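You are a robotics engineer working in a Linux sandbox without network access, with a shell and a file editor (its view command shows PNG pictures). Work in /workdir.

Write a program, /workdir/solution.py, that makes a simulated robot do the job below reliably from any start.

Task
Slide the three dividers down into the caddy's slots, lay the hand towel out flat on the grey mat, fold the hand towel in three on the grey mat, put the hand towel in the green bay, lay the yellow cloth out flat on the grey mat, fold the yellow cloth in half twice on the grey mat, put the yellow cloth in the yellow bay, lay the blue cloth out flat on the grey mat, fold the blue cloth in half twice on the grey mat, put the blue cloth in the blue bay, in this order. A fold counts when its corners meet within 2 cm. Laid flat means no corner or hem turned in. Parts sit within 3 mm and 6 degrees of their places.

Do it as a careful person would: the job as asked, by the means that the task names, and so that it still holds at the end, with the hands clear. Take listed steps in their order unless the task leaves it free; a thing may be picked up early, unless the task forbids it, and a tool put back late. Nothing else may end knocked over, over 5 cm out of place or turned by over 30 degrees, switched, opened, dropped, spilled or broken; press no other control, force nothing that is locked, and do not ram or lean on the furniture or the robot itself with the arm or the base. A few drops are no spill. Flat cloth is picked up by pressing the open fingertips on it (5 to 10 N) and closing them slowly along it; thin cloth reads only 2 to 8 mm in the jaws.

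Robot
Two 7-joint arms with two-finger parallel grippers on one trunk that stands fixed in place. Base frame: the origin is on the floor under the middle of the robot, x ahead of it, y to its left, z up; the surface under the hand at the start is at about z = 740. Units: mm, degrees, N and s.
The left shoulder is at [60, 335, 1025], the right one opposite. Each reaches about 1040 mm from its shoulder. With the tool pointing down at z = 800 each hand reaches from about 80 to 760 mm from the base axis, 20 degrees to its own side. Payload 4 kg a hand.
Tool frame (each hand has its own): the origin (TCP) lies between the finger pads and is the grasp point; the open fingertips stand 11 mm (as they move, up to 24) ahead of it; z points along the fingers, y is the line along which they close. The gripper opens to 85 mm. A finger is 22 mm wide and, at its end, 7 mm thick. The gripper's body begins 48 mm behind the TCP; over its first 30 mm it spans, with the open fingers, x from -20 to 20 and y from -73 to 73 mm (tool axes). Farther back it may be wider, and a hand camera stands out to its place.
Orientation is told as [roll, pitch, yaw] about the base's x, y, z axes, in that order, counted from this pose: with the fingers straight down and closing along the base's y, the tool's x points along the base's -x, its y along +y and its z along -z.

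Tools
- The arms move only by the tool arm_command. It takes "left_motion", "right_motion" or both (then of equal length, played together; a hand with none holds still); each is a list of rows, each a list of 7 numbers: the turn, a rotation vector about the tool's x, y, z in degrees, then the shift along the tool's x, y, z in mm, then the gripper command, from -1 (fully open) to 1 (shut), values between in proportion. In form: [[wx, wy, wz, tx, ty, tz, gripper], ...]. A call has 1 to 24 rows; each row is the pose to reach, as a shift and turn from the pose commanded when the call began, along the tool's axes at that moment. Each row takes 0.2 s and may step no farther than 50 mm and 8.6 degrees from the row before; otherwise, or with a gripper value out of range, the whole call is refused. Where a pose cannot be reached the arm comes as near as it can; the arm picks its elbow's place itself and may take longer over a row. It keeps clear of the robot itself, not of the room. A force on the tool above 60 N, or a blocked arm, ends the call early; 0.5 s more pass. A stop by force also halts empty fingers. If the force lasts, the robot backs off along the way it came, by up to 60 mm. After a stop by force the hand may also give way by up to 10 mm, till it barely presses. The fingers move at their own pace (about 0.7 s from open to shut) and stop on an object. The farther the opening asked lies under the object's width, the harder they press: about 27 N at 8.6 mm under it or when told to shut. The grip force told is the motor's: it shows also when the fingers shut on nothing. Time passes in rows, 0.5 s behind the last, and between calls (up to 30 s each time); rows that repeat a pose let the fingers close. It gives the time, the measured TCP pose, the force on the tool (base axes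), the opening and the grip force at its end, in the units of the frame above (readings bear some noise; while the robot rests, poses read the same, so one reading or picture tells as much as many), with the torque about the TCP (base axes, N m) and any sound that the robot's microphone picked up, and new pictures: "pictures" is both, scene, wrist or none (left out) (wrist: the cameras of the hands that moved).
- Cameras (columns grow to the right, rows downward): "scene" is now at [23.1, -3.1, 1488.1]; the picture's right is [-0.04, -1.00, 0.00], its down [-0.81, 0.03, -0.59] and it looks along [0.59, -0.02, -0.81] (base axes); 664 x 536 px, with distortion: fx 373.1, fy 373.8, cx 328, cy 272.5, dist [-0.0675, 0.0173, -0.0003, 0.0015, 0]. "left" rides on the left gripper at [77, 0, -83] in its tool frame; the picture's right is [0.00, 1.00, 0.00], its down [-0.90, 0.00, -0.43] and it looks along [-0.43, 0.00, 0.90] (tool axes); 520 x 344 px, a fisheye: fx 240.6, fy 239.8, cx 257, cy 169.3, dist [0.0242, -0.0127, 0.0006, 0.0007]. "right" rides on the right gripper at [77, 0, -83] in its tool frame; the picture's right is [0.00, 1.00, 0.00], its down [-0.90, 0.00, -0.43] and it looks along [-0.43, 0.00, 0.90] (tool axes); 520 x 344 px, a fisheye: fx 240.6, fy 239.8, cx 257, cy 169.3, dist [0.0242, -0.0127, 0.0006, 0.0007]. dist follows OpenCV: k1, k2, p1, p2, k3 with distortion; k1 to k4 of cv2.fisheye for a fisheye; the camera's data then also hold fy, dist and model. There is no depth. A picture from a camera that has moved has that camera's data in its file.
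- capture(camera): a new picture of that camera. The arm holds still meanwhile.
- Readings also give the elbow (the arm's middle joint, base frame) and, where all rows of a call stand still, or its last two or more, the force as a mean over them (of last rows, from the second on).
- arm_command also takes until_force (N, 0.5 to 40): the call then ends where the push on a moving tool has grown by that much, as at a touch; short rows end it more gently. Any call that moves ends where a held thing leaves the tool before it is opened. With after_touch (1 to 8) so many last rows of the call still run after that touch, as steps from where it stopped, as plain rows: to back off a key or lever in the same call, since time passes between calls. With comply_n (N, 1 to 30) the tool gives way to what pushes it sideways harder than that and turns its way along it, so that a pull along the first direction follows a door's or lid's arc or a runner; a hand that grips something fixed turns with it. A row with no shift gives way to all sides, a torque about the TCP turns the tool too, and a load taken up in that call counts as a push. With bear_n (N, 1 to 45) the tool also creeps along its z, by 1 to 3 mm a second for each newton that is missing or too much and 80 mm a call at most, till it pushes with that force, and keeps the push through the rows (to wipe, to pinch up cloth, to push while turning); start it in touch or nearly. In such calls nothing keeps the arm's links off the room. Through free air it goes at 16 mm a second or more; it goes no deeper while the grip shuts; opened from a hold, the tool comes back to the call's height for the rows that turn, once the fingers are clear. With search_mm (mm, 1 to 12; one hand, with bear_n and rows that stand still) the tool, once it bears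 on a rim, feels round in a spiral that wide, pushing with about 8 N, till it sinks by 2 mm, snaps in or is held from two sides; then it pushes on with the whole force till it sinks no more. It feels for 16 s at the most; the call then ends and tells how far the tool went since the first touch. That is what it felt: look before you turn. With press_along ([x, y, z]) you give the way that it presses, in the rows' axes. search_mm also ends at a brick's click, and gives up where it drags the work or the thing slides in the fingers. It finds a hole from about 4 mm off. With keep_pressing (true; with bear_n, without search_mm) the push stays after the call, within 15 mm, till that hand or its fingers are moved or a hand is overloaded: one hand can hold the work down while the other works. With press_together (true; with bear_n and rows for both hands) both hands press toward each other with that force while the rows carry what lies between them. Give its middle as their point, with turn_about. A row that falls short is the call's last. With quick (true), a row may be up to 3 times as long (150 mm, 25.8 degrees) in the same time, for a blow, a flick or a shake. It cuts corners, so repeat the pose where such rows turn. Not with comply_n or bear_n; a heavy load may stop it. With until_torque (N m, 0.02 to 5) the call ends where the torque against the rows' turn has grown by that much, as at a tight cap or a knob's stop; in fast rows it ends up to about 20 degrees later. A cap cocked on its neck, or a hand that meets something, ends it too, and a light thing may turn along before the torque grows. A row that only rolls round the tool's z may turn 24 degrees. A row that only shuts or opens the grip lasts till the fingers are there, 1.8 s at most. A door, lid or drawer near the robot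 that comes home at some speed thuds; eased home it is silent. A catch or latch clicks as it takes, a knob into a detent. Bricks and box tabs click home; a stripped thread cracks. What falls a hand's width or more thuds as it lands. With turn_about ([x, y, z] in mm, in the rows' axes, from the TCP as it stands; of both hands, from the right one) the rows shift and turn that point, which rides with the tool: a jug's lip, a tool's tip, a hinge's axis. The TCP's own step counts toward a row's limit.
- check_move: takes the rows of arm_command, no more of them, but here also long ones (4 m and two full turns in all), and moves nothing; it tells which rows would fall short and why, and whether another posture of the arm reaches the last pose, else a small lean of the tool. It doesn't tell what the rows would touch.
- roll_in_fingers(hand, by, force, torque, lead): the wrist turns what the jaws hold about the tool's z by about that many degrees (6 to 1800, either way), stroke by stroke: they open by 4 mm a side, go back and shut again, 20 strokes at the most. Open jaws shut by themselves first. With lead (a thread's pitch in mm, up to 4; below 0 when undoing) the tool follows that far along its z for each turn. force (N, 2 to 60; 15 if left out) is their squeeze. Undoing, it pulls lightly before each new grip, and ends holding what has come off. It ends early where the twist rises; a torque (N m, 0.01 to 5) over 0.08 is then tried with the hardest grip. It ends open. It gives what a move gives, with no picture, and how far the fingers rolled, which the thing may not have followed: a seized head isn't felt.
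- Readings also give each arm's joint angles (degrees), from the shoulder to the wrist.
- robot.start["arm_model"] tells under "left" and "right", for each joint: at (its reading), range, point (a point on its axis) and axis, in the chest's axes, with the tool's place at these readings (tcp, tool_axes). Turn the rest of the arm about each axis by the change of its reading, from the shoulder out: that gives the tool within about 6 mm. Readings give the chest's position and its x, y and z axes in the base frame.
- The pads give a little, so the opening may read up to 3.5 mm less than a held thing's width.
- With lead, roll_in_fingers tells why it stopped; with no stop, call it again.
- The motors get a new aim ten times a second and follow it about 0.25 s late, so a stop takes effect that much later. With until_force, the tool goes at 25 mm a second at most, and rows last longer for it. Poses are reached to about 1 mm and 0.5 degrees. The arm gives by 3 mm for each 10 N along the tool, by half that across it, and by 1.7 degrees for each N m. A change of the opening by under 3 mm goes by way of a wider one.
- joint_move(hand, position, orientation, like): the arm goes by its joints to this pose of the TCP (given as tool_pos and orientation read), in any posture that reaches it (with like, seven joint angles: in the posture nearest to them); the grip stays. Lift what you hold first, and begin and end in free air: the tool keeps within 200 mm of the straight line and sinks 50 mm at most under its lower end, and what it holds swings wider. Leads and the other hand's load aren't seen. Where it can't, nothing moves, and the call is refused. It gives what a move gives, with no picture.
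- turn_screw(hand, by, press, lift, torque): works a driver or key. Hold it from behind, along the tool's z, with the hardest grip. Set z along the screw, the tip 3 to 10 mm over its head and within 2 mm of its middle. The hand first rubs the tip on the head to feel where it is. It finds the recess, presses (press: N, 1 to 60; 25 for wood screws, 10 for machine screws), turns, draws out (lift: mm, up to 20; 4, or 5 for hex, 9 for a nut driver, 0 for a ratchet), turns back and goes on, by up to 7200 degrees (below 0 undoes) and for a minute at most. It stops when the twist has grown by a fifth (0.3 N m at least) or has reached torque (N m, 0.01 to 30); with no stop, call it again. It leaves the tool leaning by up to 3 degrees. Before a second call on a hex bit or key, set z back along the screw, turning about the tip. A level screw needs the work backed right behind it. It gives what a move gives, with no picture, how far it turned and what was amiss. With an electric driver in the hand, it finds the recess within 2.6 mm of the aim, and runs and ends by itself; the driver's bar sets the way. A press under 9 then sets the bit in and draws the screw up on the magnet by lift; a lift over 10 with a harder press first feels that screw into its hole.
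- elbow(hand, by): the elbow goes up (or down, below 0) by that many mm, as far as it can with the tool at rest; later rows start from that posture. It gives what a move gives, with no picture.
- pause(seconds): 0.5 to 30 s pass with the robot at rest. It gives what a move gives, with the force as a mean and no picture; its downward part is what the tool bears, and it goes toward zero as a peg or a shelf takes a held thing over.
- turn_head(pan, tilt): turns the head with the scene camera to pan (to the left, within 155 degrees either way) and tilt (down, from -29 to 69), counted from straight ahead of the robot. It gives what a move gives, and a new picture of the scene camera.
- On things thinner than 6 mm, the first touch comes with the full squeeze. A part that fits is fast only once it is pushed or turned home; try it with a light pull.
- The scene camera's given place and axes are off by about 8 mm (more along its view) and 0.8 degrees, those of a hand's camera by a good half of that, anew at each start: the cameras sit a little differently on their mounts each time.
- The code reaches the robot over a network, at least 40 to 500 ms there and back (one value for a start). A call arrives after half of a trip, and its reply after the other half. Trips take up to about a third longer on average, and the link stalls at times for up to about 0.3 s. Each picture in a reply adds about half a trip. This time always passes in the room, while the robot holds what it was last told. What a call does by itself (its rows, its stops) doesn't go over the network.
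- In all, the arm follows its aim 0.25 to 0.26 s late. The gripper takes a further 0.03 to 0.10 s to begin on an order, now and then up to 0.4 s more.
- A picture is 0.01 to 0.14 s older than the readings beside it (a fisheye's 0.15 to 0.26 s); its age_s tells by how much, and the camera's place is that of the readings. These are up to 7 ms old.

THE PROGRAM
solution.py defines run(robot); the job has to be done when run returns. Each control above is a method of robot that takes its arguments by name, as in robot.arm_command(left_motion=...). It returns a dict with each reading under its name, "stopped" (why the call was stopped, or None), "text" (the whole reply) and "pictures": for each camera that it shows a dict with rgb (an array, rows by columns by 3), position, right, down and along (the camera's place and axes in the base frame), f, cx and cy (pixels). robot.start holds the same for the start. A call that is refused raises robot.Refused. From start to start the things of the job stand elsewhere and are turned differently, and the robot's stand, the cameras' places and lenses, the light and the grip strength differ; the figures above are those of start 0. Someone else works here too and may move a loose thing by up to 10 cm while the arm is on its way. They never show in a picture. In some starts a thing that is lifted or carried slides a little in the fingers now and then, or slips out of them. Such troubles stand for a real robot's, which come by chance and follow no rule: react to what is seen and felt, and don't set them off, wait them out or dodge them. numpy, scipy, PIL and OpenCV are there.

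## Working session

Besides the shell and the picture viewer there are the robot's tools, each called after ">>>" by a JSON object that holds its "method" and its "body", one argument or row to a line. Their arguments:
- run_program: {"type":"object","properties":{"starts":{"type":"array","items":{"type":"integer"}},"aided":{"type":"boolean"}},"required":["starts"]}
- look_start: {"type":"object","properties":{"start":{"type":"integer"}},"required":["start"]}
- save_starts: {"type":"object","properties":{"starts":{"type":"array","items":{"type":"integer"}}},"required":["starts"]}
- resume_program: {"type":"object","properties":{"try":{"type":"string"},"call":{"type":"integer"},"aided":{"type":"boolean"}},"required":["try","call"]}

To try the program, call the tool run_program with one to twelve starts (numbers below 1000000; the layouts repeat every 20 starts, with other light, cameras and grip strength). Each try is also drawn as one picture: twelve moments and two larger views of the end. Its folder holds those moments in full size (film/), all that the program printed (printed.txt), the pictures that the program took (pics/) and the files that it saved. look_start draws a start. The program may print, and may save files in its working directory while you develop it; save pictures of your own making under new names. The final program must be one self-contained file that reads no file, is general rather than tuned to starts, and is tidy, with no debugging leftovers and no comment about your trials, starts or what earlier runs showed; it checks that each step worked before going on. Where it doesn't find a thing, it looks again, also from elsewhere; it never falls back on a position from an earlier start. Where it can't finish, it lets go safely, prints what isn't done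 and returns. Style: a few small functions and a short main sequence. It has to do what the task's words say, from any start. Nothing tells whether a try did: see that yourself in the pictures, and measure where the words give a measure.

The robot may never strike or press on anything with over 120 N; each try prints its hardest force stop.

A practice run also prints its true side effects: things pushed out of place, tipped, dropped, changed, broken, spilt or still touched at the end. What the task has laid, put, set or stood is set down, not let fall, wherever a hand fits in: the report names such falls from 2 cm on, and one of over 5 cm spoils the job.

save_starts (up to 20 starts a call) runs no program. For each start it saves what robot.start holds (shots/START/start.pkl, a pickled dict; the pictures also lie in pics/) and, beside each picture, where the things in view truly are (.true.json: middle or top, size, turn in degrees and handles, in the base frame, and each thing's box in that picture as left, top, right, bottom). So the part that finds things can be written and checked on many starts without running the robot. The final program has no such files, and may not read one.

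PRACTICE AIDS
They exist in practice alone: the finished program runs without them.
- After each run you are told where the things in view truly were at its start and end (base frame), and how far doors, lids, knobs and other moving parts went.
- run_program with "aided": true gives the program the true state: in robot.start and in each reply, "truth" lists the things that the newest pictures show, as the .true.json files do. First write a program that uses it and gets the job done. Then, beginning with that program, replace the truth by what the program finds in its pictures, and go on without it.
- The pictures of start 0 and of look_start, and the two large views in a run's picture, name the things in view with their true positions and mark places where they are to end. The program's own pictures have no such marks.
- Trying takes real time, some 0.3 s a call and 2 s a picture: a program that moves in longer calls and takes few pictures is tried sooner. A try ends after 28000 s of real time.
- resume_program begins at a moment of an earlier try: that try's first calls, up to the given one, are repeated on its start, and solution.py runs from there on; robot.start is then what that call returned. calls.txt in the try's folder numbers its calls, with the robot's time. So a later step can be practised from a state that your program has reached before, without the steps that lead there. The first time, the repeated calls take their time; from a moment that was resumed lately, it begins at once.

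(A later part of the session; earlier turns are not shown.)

>>> {"method": "run_program", "body": {
  "starts": [301,302,303,304,305,306,307,308,309,310,311,312]
}}

```text
start 301: the program ran to its end; ended at 1263 s after 478 calls; force stops 0; side effects: none; picture: runs/017_start301/film.png
truly, at the start (base frame, mm): divider middle [627.0, 328.0, 759.0], turned -86.0 degrees; divider middle [665.0, 331.0, 759.0], turned -86.0 degrees; divider middle [703.0, 334.0, 759.0], turned -86.0 degrees; hand towel middle [724.0, 56.0, 756.0]; grey mat top [660.0, -40.0, 740.0], turned 90.0 degrees; green bay top [532.0, -165.0, 744.0], turned -90.0 degrees; yellow cloth middle [753.0, -295.0, 760.0]; yellow bay top [366.0, -255.0, 744.0], turned -90.0 degrees; blue cloth middle [697.0, -147.0, 759.0]; blue bay top [366.0, -75.0, 744.0], turned -90.0 degrees; cloth caddy middle [442.0, -165.0, 757.0], turned -90.0 degrees; divider holder middle [665.0, 331.0, 748.0], turned -86.0 degrees; orange t-shirt middle [396.0, -517.0, 766.0]; shirt basket middle [520.0, -525.0, 765.0], turned -90.0 degrees; orange t-shirt middle [635.0, -509.0, 770.0]
truly, at the end (base frame, mm): divider middle [366.0, -165.0, 759.0], turned 0.0 degrees; divider middle [456.0, -257.0, 759.0], turned -90.0 degrees; divider middle [456.0, -74.0, 759.0], turned -90.0 degrees; hand towel middle [724.0, 56.0, 756.0]; grey mat top [660.0, -40.0, 740.0], turned 90.0 degrees; green bay top [532.0, -165.0, 744.0], turned -90.0 degrees; yellow cloth middle [380.0, 483.0, 754.0]; yellow bay top [366.0, -255.0, 744.0], turned -90.0 degrees; blue cloth middle [697.0, -147.0, 759.0]; blue bay top [366.0, -75.0, 744.0], turned -90.0 degrees; orange t-shirt middle [396.0, -517.0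, 766.0]; shirt basket middle [520.0, -525.0, 765.0], turned -90.0 degrees; control knob middle [541.0, 687.0, 752.0], turned -90.0 degrees; cloth caddy middle [442.0, -165.0, 757.0], turned -90.0 degrees; orange t-shirt middle [635.0, -509.0, 770.0]; control knob middle [541.0, 743.0, 752.0], turned -90.0 degrees

start 302: the program ran to its end; ended at 1310 s after 514 calls; force stops 0; side effects: none; picture: runs/017_start302/film.png
truly, at the start (base frame, mm): divider middle [630.0, 373.0, 759.0], turned -91.0 degrees; divider middle [668.0, 372.0, 759.0], turned -91.0 degrees; divider middle [706.0, 372.0, 759.0], turned -91.0 degrees; hand towel middle [724.0, 56.0, 756.0]; grey mat top [660.0, -40.0, 740.0], turned 90.0 degrees; green bay top [532.0, -165.0, 744.0], turned -90.0 degrees; yellow cloth middle [753.0, -295.0, 760.0]; yellow bay top [366.0, -255.0, 744.0], turned -90.0 degrees; blue cloth middle [697.0, -147.0, 759.0]; blue bay top [366.0, -75.0, 744.0], turned -90.0 degrees; cloth caddy middle [442.0, -165.0, 757.0], turned -90.0 degrees; divider holder middle [668.0, 372.0, 748.0], turned -91.0 degrees; orange t-shirt middle [396.0, -517.0, 766.0]; shirt basket middle [520.0, -525.0, 765.0], turned -90.0 degrees; orange t-shirt middle [635.0, -509.0, 770.0]
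truly, at the end (base frame, mm): divider middle [364.0, -165.0, 759.0], turned 0.0 degrees; divider middle [456.0, -257.0, 759.0], turned -90.0 degrees; divider middle [456.0, -74.0, 759.0], turned -90.0 degrees; hand towel middle [724.0, 56.0, 756.0]; grey mat top [660.0, -40.0, 740.0], turned 90.0 degrees; green bay top [531.0, -165.0, 744.0], turned -90.0 degrees; yellow cloth middle [753.0, -295.0, 760.0]; yellow bay top [366.0, -255.0, 744.0], turned -90.0 degrees; blue cloth middle [409.0, 401.0, 750.0]; blue bay top [366.0, -75.0, 744.0], turned -90.0 degrees; orange t-shirt middle [396.0, -517.0, 766.0]; shirt basket middle [520.0, -525.0, 765.0], turned -90.0 degrees; control knob middle [541.0, 687.0, 752.0], turned -90.0 degrees; cloth caddy middle [442.0, -165.0, 757.0], turned -90.0 degrees; orange t-shirt middle [635.0, -509.0, 770.0]; control knob middle [541.0, 743.0, 752.0], turned -90.0 degrees

start 303: the program ran to its end; ended at 1268 s after 462 calls; force stops 0; side effects: none; picture: runs/017_start303/film.png
truly, at the start (base frame, mm): divider middle [582.0, 263.0, 759.0], turned -87.0 degrees; divider middle [620.0, 264.0, 759.0], turned -87.0 degrees; divider middle [658.0, 266.0, 759.0], turned -87.0 degrees; hand towel middle [674.0, 6.0, 756.0]; grey mat top [610.0, -90.0, 740.0], turned 90.0 degrees; green bay top [482.0, -215.0, 744.0], turned -90.0 degrees; yellow cloth middle [703.0, -345.0, 760.0]; yellow bay top [316.0, -305.0, 744.0], turned -90.0 degrees; blue cloth middle [647.0, -197.0, 759.0]; blue bay top [316.0, -125.0, 744.0], turned -90.0 degrees; cloth caddy middle [392.0, -215.0, 757.0], turned -90.0 degrees; divider holder middle [620.0, 264.0, 748.0], turned -87.0 degrees; orange t-shirt middle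 [346.0, -567.0, 766.0]; orange t-shirt middle [585.0, -559.0, 770.0]; shirt basket middle [470.0, -575.0, 765.0], turned -90.0 degrees
truly, at the end (base frame, mm): divider middle [316.0, -225.0, 759.0], turned 0.0 degrees; divider middle [407.0, -316.0, 759.0], turned -90.0 degrees; divider middle [406.0, -134.0, 759.0], turned -90.0 degrees; hand towel middle [395.0, 392.0, 753.0]; grey mat top [610.0, -90.0, 740.0], turned 90.0 degrees; green bay top [483.0, -225.0, 744.0], turned -90.0 degrees; yellow cloth middle [703.0, -345.0, 760.0]; yellow bay top [318.0, -316.0, 744.0], turned -90.0 degrees; blue cloth middle [649.0, -195.0, 758.0]; blue bay top [317.0, -136.0, 744.0], turned -90.0 degrees; orange t-shirt middle [346.0, -567.0, 766.0]; control knob middle [491.0, 637.0, 752.0], turned -90.0 degrees; cloth caddy middle [393.0, -225.0, 757.0], turned -90.0 degrees; shirt basket middle [470.0, -575.0, 765.0], turned -90.0 degrees; control knob middle [491.0, 693.0, 752.0], turned -90.0 degrees; fuse middle [545.0, 628.0, 753.0], turned -90.0 degrees

start 304: the program ran to its end; ended at 1294 s after 442 calls; force stops 0; side effects: none; picture: runs/017_start304/film.png
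truly, at the start (base frame, mm): divider middle [628.0, 347.0, 759.0], turned -113.0 degrees; divider middle [663.0, 332.0, 759.0], turned -113.0 degrees; divider middle [698.0, 317.0, 759.0], turned -113.0 degrees; hand towel middle [724.0, 56.0, 756.0]; grey mat top [660.0, -40.0, 740.0], turned 90.0 degrees; green bay top [532.0, -165.0, 744.0], turned -90.0 degrees; yellow cloth middle [753.0, -295.0, 760.0]; yellow bay top [366.0, -255.0, 744.0], turned -90.0 degrees; blue cloth middle [697.0, -147.0, 759.0]; blue bay top [366.0, -75.0, 744.0], turned -90.0 degrees; cloth caddy middle [442.0, -165.0, 757.0], turned -90.0 degrees; divider holder middle [663.0, 332.0, 748.0], turned -113.0 degrees; orange t-shirt middle [396.0, -517.0, 766.0]; shirt basket middle [520.0, -525.0, 765.0], turned -90.0 degrees; orange t-shirt middle [635.0, -509.0, 770.0]
truly, at the end (base frame, mm): divider middle [456.0, -73.0, 759.0], turned 90.0 degrees; divider middle [365.0, -165.0, 759.0], turned 180.0 degrees; divider middle [456.0, -256.0, 759.0], turned 90.0 degrees; hand towel middle [724.0, 56.0, 756.0]; grey mat top [660.0, -40.0, 740.0], turned 90.0 degrees; green bay top [532.0, -164.0, 744.0], turned -90.0 degrees; yellow cloth middle [361.0, -249.0, 758.0]; yellow bay top [366.0, -254.0, 744.0], turned -90.0 degrees; blue cloth middle [409.0, 259.0, 742.0]; blue bay top [366.0, -74.0, 744.0], turned -90.0 degrees; orange t-shirt middle [396.0, -517.0, 766.0]; shirt basket middle [520.0, -525.0, 765.0], turned -90.0 degrees; control knob middle [541.0, 687.0, 752.0], turned -90.0 degrees; cloth caddy middle [442.0, -164.0, 757.0], turned -90.0 degrees; orange t-shirt middle [635.0, -509.0, 770.0]; control knob middle [541.0, 743.0, 752.0], turned -90.0 degrees

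start 305: the program ran to its end; ended at 1291 s after 439 calls; force stops 0; side effects: none; picture: runs/017_start305/film.png
truly, at the start (base frame, mm): divider middle [627.0, 351.0, 759.0], turned -90.0 degrees; divider middle [665.0, 350.0, 759.0], turned -90.0 degrees; divider middle [703.0, 350.0, 759.0], turned -90.0 degrees; hand towel middle [724.0, 56.0, 756.0]; grey mat top [660.0, -40.0, 740.0], turned 90.0 degrees; green bay top [531.0, -165.0, 744.0], turned -90.0 degrees; yellow cloth middle [752.0, -295.0, 760.0]; yellow bay top [366.0, -255.0, 744.0], turned -90.0 degrees; blue cloth middle [697.0, -147.0, 759.0]; blue bay top [366.0, -75.0, 744.0], turned -90.0 degrees; cloth caddy middle [442.0, -165.0, 757.0], turned -90.0 degrees; orange t-shirt middle [635.0, -509.0, 770.0]; shirt basket middle [520.0, -525.0, 765.0], turned -90.0 degrees; orange t-shirt middle [396.0, -517.0, 766.0]; divider holder middle [665.0, 350.0, 748.0], turned -90.0 degrees
truly, at the end (base frame, mm): divider middle [364.0, -165.0, 759.0], turned 0.0 degrees; divider middle [456.0, -256.0, 759.0], turned -90.0 degrees; divider middle [456.0, -75.0, 759.0], turned -90.0 degrees; hand towel middle [422.0, 235.0, 745.0]; grey mat top [660.0, -40.0, 740.0], turned 90.0 degrees; green bay top [532.0, -165.0, 744.0], turned -90.0 degrees; yellow cloth middle [752.0, -295.0, 760.0]; yellow bay top [366.0, -255.0, 744.0], turned -90.0 degrees; blue cloth middle [364.0, -51.0, 750.0]; blue bay top [366.0, -75.0, 744.0], turned -90.0 degrees; orange t-shirt middle [396.0, -517.0, 766.0]; shirt basket middle [520.0, -525.0, 765.0], turned -90.0 degrees; control knob middle [541.0, 687.0, 752.0], turned -90.0 degrees; cloth caddy middle [442.0, -165.0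, 757.0], turned -90.0 degrees; orange t-shirt middle [635.0, -509.0, 770.0]; control knob middle [541.0, 743.0, 752.0], turned -90.0 degrees

start 306: the program ran to its end; ended at 1363 s after 472 calls; force stops 0; side effects: none; picture: runs/017_start306/film.png
truly, at the start (base frame, mm): divider middle [630.0, 369.0, 759.0], turned -97.0 degrees; divider middle [668.0, 364.0, 759.0], turned -97.0 degrees; divider middle [706.0, 360.0, 759.0], turned -97.0 degrees; hand towel middle [724.0, 56.0, 756.0]; grey mat top [660.0, -40.0, 740.0], turned 90.0 degrees; green bay top [532.0, -165.0, 744.0], turned -90.0 degrees; yellow cloth middle [753.0, -295.0, 760.0]; yellow bay top [366.0, -255.0, 744.0], turned -90.0 degrees; blue cloth middle [697.0, -147.0, 759.0]; blue bay top [366.0, -75.0, 744.0], turned -90.0 degrees; control knob middle [541.0, 687.0, 752.0], turned -90.0 degrees; control knob middle [541.0, 743.0, 752.0], turned -90.0 degrees; fuse middle [595.0, 678.0, 753.0], turned -90.0 degrees; relay middle [607.0, 743.0, 761.0], turned -75.0 degrees; fuse middle [637.0, 678.0, 753.0], turned -90.0 degrees; cloth caddy middle [442.0, -165.0, 757.0], turned -90.0 degrees
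truly, at the end (base frame, mm): divider middle [365.0, -164.0, 759.0], turned 0.0 degrees; divider middle [455.0, -256.0, 759.0], turned -90.0 degrees; divider middle [455.0, -74.0, 759.0], turned -90.0 degrees; hand towel middle [523.0, -162.0, 756.0]; grey mat top [660.0, -40.0, 740.0], turned 90.0 degrees; green bay top [531.0, -164.0, 744.0], turned -90.0 degrees; yellow cloth middle [753.0, -295.0, 760.0]; yellow bay top [366.0, -254.0, 744.0], turned -90.0 degrees; blue cloth middle [697.0, -147.0, 759.0]; blue bay top [366.0, -74.0, 744.0], turned -90.0 degrees; orange t-shirt middle [396.0, -517.0, 766.0]; shirt basket middle [520.0, -525.0, 765.0], turned -90.0 degrees; control knob middle [541.0, 687.0, 752.0], turned -90.0 degrees; cloth caddy middle [442.0, -164.0, 757.0], turned -90.0 degrees; orange t-shirt middle [635.0, -509.0, 770.0]; control knob middle [541.0, 743.0, 752.0], turned -90.0 degrees

start 307: the program ran to its end; ended at 1298 s after 394 calls; force stops 0; side effects: none; picture: runs/017_start307/film.png
truly, at the start (base frame, mm): divider middle [628.0, 360.0, 759.0], turned -100.0 degrees; divider middle [665.0, 354.0, 759.0], turned -100.0 degrees; divider middle [703.0, 347.0, 759.0], turned -100.0 degrees; hand towel middle [724.0, 56.0, 756.0]; grey mat top [660.0, -40.0, 740.0], turned 90.0 degrees; green bay top [532.0, -165.0, 744.0], turned -90.0 degrees; yellow cloth middle [753.0, -295.0, 760.0]; yellow bay top [366.0, -255.0, 744.0], turned -90.0 degrees; blue cloth middle [697.0, -147.0, 759.0]; blue bay top [366.0, -75.0, 744.0], turned -90.0 degrees; cloth caddy middle [442.0, -165.0, 757.0], turned -90.0 degrees; orange t-shirt middle [396.0, -517.0, 766.0]; orange t-shirt middle [635.0, -509.0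, 770.0]; shirt basket middle [520.0, -525.0, 765.0], turned -90.0 degrees
truly, at the end (base frame, mm): divider middle [391.0, -95.0, 745.0], turned -3.0 degrees; divider middle [465.0, -252.0, 759.0], turned -90.0 degrees; divider middle [373.0, -160.0, 759.0], turned 0.0 degrees; hand towel middle [724.0, 56.0, 756.0]; grey mat top [660.0, -40.0, 740.0], turned 90.0 degrees; green bay top [541.0, -159.0, 744.0], turned -90.0 degrees; yellow cloth middle [407.0, 408.0, 750.0]; yellow bay top [376.0, -250.0, 744.0], turned -90.0 degrees; blue cloth middle [697.0, -147.0, 759.0]; blue bay top [375.0, -70.0, 744.0], turned -90.0 degrees; orange t-shirt middle [396.0, -517.0, 766.0]; shirt basket middle [520.0, -525.0, 765.0], turned -90.0 degrees; control knob middle [541.0, 687.0, 752.0], turned -90.0 degrees; cloth caddy middle [452.0, -160.0, 757.0], turned -90.0 degrees; orange t-shirt middle [635.0, -509.0, 770.0]; control knob middle [541.0, 743.0, 752.0], turned -90.0 degrees

start 308: the program ran to its end; ended at 1299 s after 480 calls; force stops 0; side effects: none; picture: runs/017_start308/film.png
truly, at the start (base frame, mm): divider middle [637.0, 307.0, 759.0], turned -78.0 degrees; divider middle [674.0, 315.0, 759.0], turned -78.0 degrees; divider middle [711.0, 323.0, 759.0], turned -78.0 degrees; hand towel middle [724.0, 56.0, 756.0]; grey mat top [660.0, -40.0, 740.0], turned 90.0 degrees; green bay top [531.0, -165.0, 744.0], turned -90.0 degrees; yellow cloth middle [752.0, -295.0, 760.0]; yellow bay top [366.0, -255.0, 744.0], turned -90.0 degrees; blue cloth middle [697.0, -147.0, 759.0]; blue bay top [366.0, -75.0, 744.0], turned -90.0 degrees; cloth caddy middle [442.0, -165.0, 757.0], turned -90.0 degrees; divider holder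 middle [674.0, 315.0, 748.0], turned -78.0 degrees; orange t-shirt middle [396.0, -517.0, 766.0]; shirt basket middle [520.0, -525.0, 765.0], turned -90.0 degrees; orange t-shirt middle [635.0, -509.0, 770.0]
truly, at the end (base frame, mm): divider middle [455.0, -74.0, 759.0], turned -90.0 degrees; divider middle [363.0, -165.0, 759.0], turned 0.0 degrees; divider middle [455.0, -256.0, 759.0], turned -90.0 degrees; hand towel middle [523.0, -155.0, 756.0]; grey mat top [660.0, -40.0, 740.0], turned 90.0 degrees; green bay top [531.0, -165.0, 744.0], turned -90.0 degrees; yellow cloth middle [752.0, -295.0, 760.0]; yellow bay top [365.0, -255.0, 744.0], turned -90.0 degrees; blue cloth middle [369.0, -56.0, 754.0]; blue bay top [365.0, -75.0, 744.0], turned -90.0 degrees; orange t-shirt middle [396.0, -517.0, 766.0]; shirt basket middle [520.0, -525.0, 765.0], turned -90.0 degrees; control knob middle [541.0, 687.0, 752.0], turned -90.0 degrees; cloth caddy middle [441.0, -165.0, 757.0], turned -90.0 degrees; orange t-shirt middle [635.0, -509.0, 770.0]; control knob middle [541.0, 743.0, 752.0], turned -90.0 degrees

start 309: the program ran to its end; ended at 1274 s after 442 calls; force stops 0; side effects: none; picture: runs/017_start309/film.png
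truly, at the start (base frame, mm): divider middle [640.0, 382.0, 759.0], turned -96.0 degrees; divider middle [678.0, 378.0, 759.0], turned -96.0 degrees; divider middle [715.0, 374.0, 759.0], turned -96.0 degrees; hand towel middle [724.0, 56.0, 756.0]; grey mat top [660.0, -40.0, 740.0], turned 90.0 degrees; green bay top [531.0, -165.0, 744.0], turned -90.0 degrees; yellow cloth middle [752.0, -295.0, 760.0]; yellow bay top [366.0, -255.0, 744.0], turned -90.0 degrees; blue cloth middle [697.0, -147.0, 759.0]; blue bay top [366.0, -75.0, 744.0], turned -90.0 degrees; cloth caddy middle [442.0, -165.0, 757.0], turned -90.0 degrees; control knob middle [541.0, 687.0, 752.0], turned -90.0 degrees; control knob middle [541.0, 743.0, 752.0], turned -90.0 degrees; fuse middle [595.0, 678.0, 753.0], turned -90.0 degrees; relay middle [607.0, 743.0, 761.0], turned -75.0 degrees; fuse middle [637.0, 678.0, 753.0], turned -90.0 degrees
truly, at the end (base frame, mm): divider middle [365.0, -168.0, 759.0], turned 0.0 degrees; divider middle [457.0, -259.0, 759.0], turned -90.0 degrees; divider middle [457.0, -75.0, 759.0], turned -90.0 degrees; hand towel middle [531.0, -173.0, 755.0]; grey mat top [660.0, -40.0, 740.0], turned 90.0 degrees; green bay top [533.0, -167.0, 744.0], turned -90.0 degrees; yellow cloth middle [433.0, 212.0, 742.0]; yellow bay top [367.0, -258.0, 744.0], turned -90.0 degrees; blue cloth middle [697.0, -147.0, 759.0]; blue bay top [367.0, -78.0, 744.0], turned -90.0 degrees; orange t-shirt middle [396.0, -517.0, 766.0]; shirt basket middle [520.0, -525.0, 765.0], turned -90.0 degrees; control knob middle [541.0, 687.0, 752.0], turned -90.0 degrees; cloth caddy middle [443.0, -167.0, 757.0], turned -90.0 degrees; orange t-shirt middle [635.0, -509.0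, 770.0]; control knob middle [541.0, 743.0, 752.0], turned -90.0 degrees

start 310: the program ran to its end; ended at 752 s after 248 calls; force stops 0; side effects: none; picture: runs/017_start310/film.png
truly, at the start (base frame, mm): divider middle [627.0, 350.0, 759.0], turned -95.0 degrees; divider middle [665.0, 347.0, 759.0], turned -95.0 degrees; divider middle [703.0, 344.0, 759.0], turned -95.0 degrees; hand towel middle [724.0, 56.0, 756.0]; grey mat top [660.0, -40.0, 740.0], turned 90.0 degrees; green bay top [531.0, -165.0, 744.0], turned -90.0 degrees; yellow cloth middle [752.0, -295.0, 760.0]; yellow bay top [366.0, -255.0, 744.0], turned -90.0 degrees; blue cloth middle [697.0, -147.0, 759.0]; blue bay top [366.0, -75.0, 744.0], turned -90.0 degrees; cloth caddy middle [442.0, -165.0, 757.0], turned -90.0 degrees; divider holder middle [665.0, 347.0, 748.0], turned -95.0 degrees; orange t-shirt middle [635.0, -509.0, 770.0]; orange t-shirt middle [396.0, -517.0, 766.0]; shirt basket middle [520.0, -525.0, 765.0], turned -90.0 degrees
truly, at the end (base frame, mm): divider middle [366.0, -168.0, 759.0], turned -1.0 degrees; divider middle [456.0, -261.0, 759.0], turned -91.0 degrees; divider middle [457.0, -77.0, 759.0], turned -91.0 degrees; hand towel middle [724.0, 56.0, 756.0]; grey mat top [660.0, -40.0, 740.0], turned 90.0 degrees; green bay top [533.0, -169.0, 744.0], turned -90.0 degrees; yellow cloth middle [368.0, -241.0, 752.0]; yellow bay top [366.0, -258.0, 744.0], turned -90.0 degrees; blue cloth middle [415.0, 272.0, 742.0]; blue bay top [368.0, -78.0, 744.0], turned -90.0 degrees; divider holder middle [666.0, 346.0, 748.0], turned -96.0 degrees; cloth caddy middle [443.0, -169.0, 757.0], turned -90.0 degrees
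sed(got["refused"])
Refused: 413.2848513860432 is not a number from -400 to 400

start 311: the program ran to its end; ended at 1280 s after 471 calls; force stops 0; side effects: none; picture: runs/017_start311/film.png
truly, at the start (base frame, mm): divider middle [639.0, 326.0, 759.0], turned -103.0 degrees; divider middle [676.0, 317.0, 759.0], turned -103.0 degrees; divider middle [713.0, 309.0, 759.0], turned -103.0 degrees; hand towel middle [724.0, 56.0, 756.0]; grey mat top [660.0, -40.0, 740.0], turned 90.0 degrees; green bay top [532.0, -165.0, 744.0], turned -90.0 degrees; yellow cloth middle [753.0, -295.0, 760.0]; yellow bay top [366.0, -255.0, 744.0], turned -90.0 degrees; blue cloth middle [697.0, -147.0, 759.0]; blue bay top [366.0, -75.0, 744.0], turned -90.0 degrees; divider holder middle [676.0, 317.0, 748.0], turned -103.0 degrees; cloth caddy middle [442.0, -165.0, 757.0], turned -90.0 degrees; orange t-shirt middle [396.0, -517.0, 766.0]; orange t-shirt middle [635.0, -509.0, 770.0]; shirt basket middle [520.0, -525.0, 765.0], turned -90.0 degrees
truly, at the end (base frame, mm): divider middle [361.0, -165.0, 759.0], turned 0.0 degrees; divider middle [452.0, -255.0, 759.0], turned -90.0 degrees; divider middle [452.0, -74.0, 759.0], turned -90.0 degrees; hand towel middle [382.0, 431.0, 753.0]; grey mat top [660.0, -40.0, 740.0], turned 90.0 degrees; green bay top [528.0, -165.0, 744.0], turned -90.0 degrees; yellow cloth middle [753.0, -295.0, 760.0]; yellow bay top [363.0, -255.0, 744.0], turned -90.0 degrees; blue cloth middle [367.0, -54.0, 748.0]; blue bay top [363.0, -75.0, 744.0], turned -90.0 degrees; orange t-shirt middle [396.0, -517.0, 766.0]; shirt basket middle [520.0, -525.0, 765.0], turned -90.0 degrees; control knob middle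 [541.0, 687.0, 752.0], turned -90.0 degrees; cloth caddy middle [439.0, -165.0, 757.0], turned -90.0 degrees; orange t-shirt middle [635.0, -509.0, 770.0]; control knob middle [541.0, 743.0, 752.0], turned -90.0 degrees

start 312: the program ran to its end; ended at 1266 s after 448 calls; force stops 0; side effects: none; picture: runs/017_start312/film.png
truly, at the start (base frame, mm): divider middle [628.0, 381.0, 759.0], turned -77.0 degrees; divider middle [666.0, 390.0, 759.0], turned -77.0 degrees; divider middle [703.0, 398.0, 759.0], turned -77.0 degrees; hand towel middle [724.0, 56.0, 756.0]; grey mat top [660.0, -40.0, 740.0], turned 90.0 degrees; green bay top [532.0, -165.0, 744.0], turned -90.0 degrees; yellow cloth middle [753.0, -295.0, 760.0]; yellow bay top [366.0, -255.0, 744.0], turned -90.0 degrees; blue cloth middle [697.0, -147.0, 759.0]; blue bay top [366.0, -75.0, 744.0], turned -90.0 degrees; cloth caddy middle [442.0, -165.0, 757.0], turned -90.0 degrees; orange t-shirt middle [396.0, -517.0, 766.0]; shirt basket middle [520.0, -525.0, 765.0], turned -90.0 degrees; orange t-shirt middle [635.0, -509.0, 770.0]
truly, at the end (base frame, mm): divider middle [455.0, -74.0, 759.0], turned -90.0 degrees; divider middle [365.0, -165.0, 759.0], turned 0.0 degrees; divider middle [454.0, -257.0, 759.0], turned -90.0 degrees; hand towel middle [384.0, 412.0, 747.0]; grey mat top [660.0, -40.0, 740.0], turned 90.0 degrees; green bay top [531.0, -165.0, 744.0], turned -90.0 degrees; yellow cloth middle [753.0, -295.0, 760.0]; yellow bay top [365.0, -255.0, 744.0], turned -90.0 degrees; blue cloth middle [697.0, -147.0, 759.0]; blue bay top [366.0, -75.0, 744.0], turned -90.0 degrees; orange t-shirt middle [396.0, -517.0, 766.0]; shirt basket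 middle [520.0, -525.0, 765.0], turned -90.0 degrees; control knob middle [541.0, 687.0, 752.0], turned -90.0 degrees; cloth caddy middle [441.0, -165.0, 757.0], turned -90.0 degrees; orange t-shirt middle [635.0, -509.0, 770.0]; control knob middle [541.0, 743.0, 752.0], turned -90.0 degrees
```

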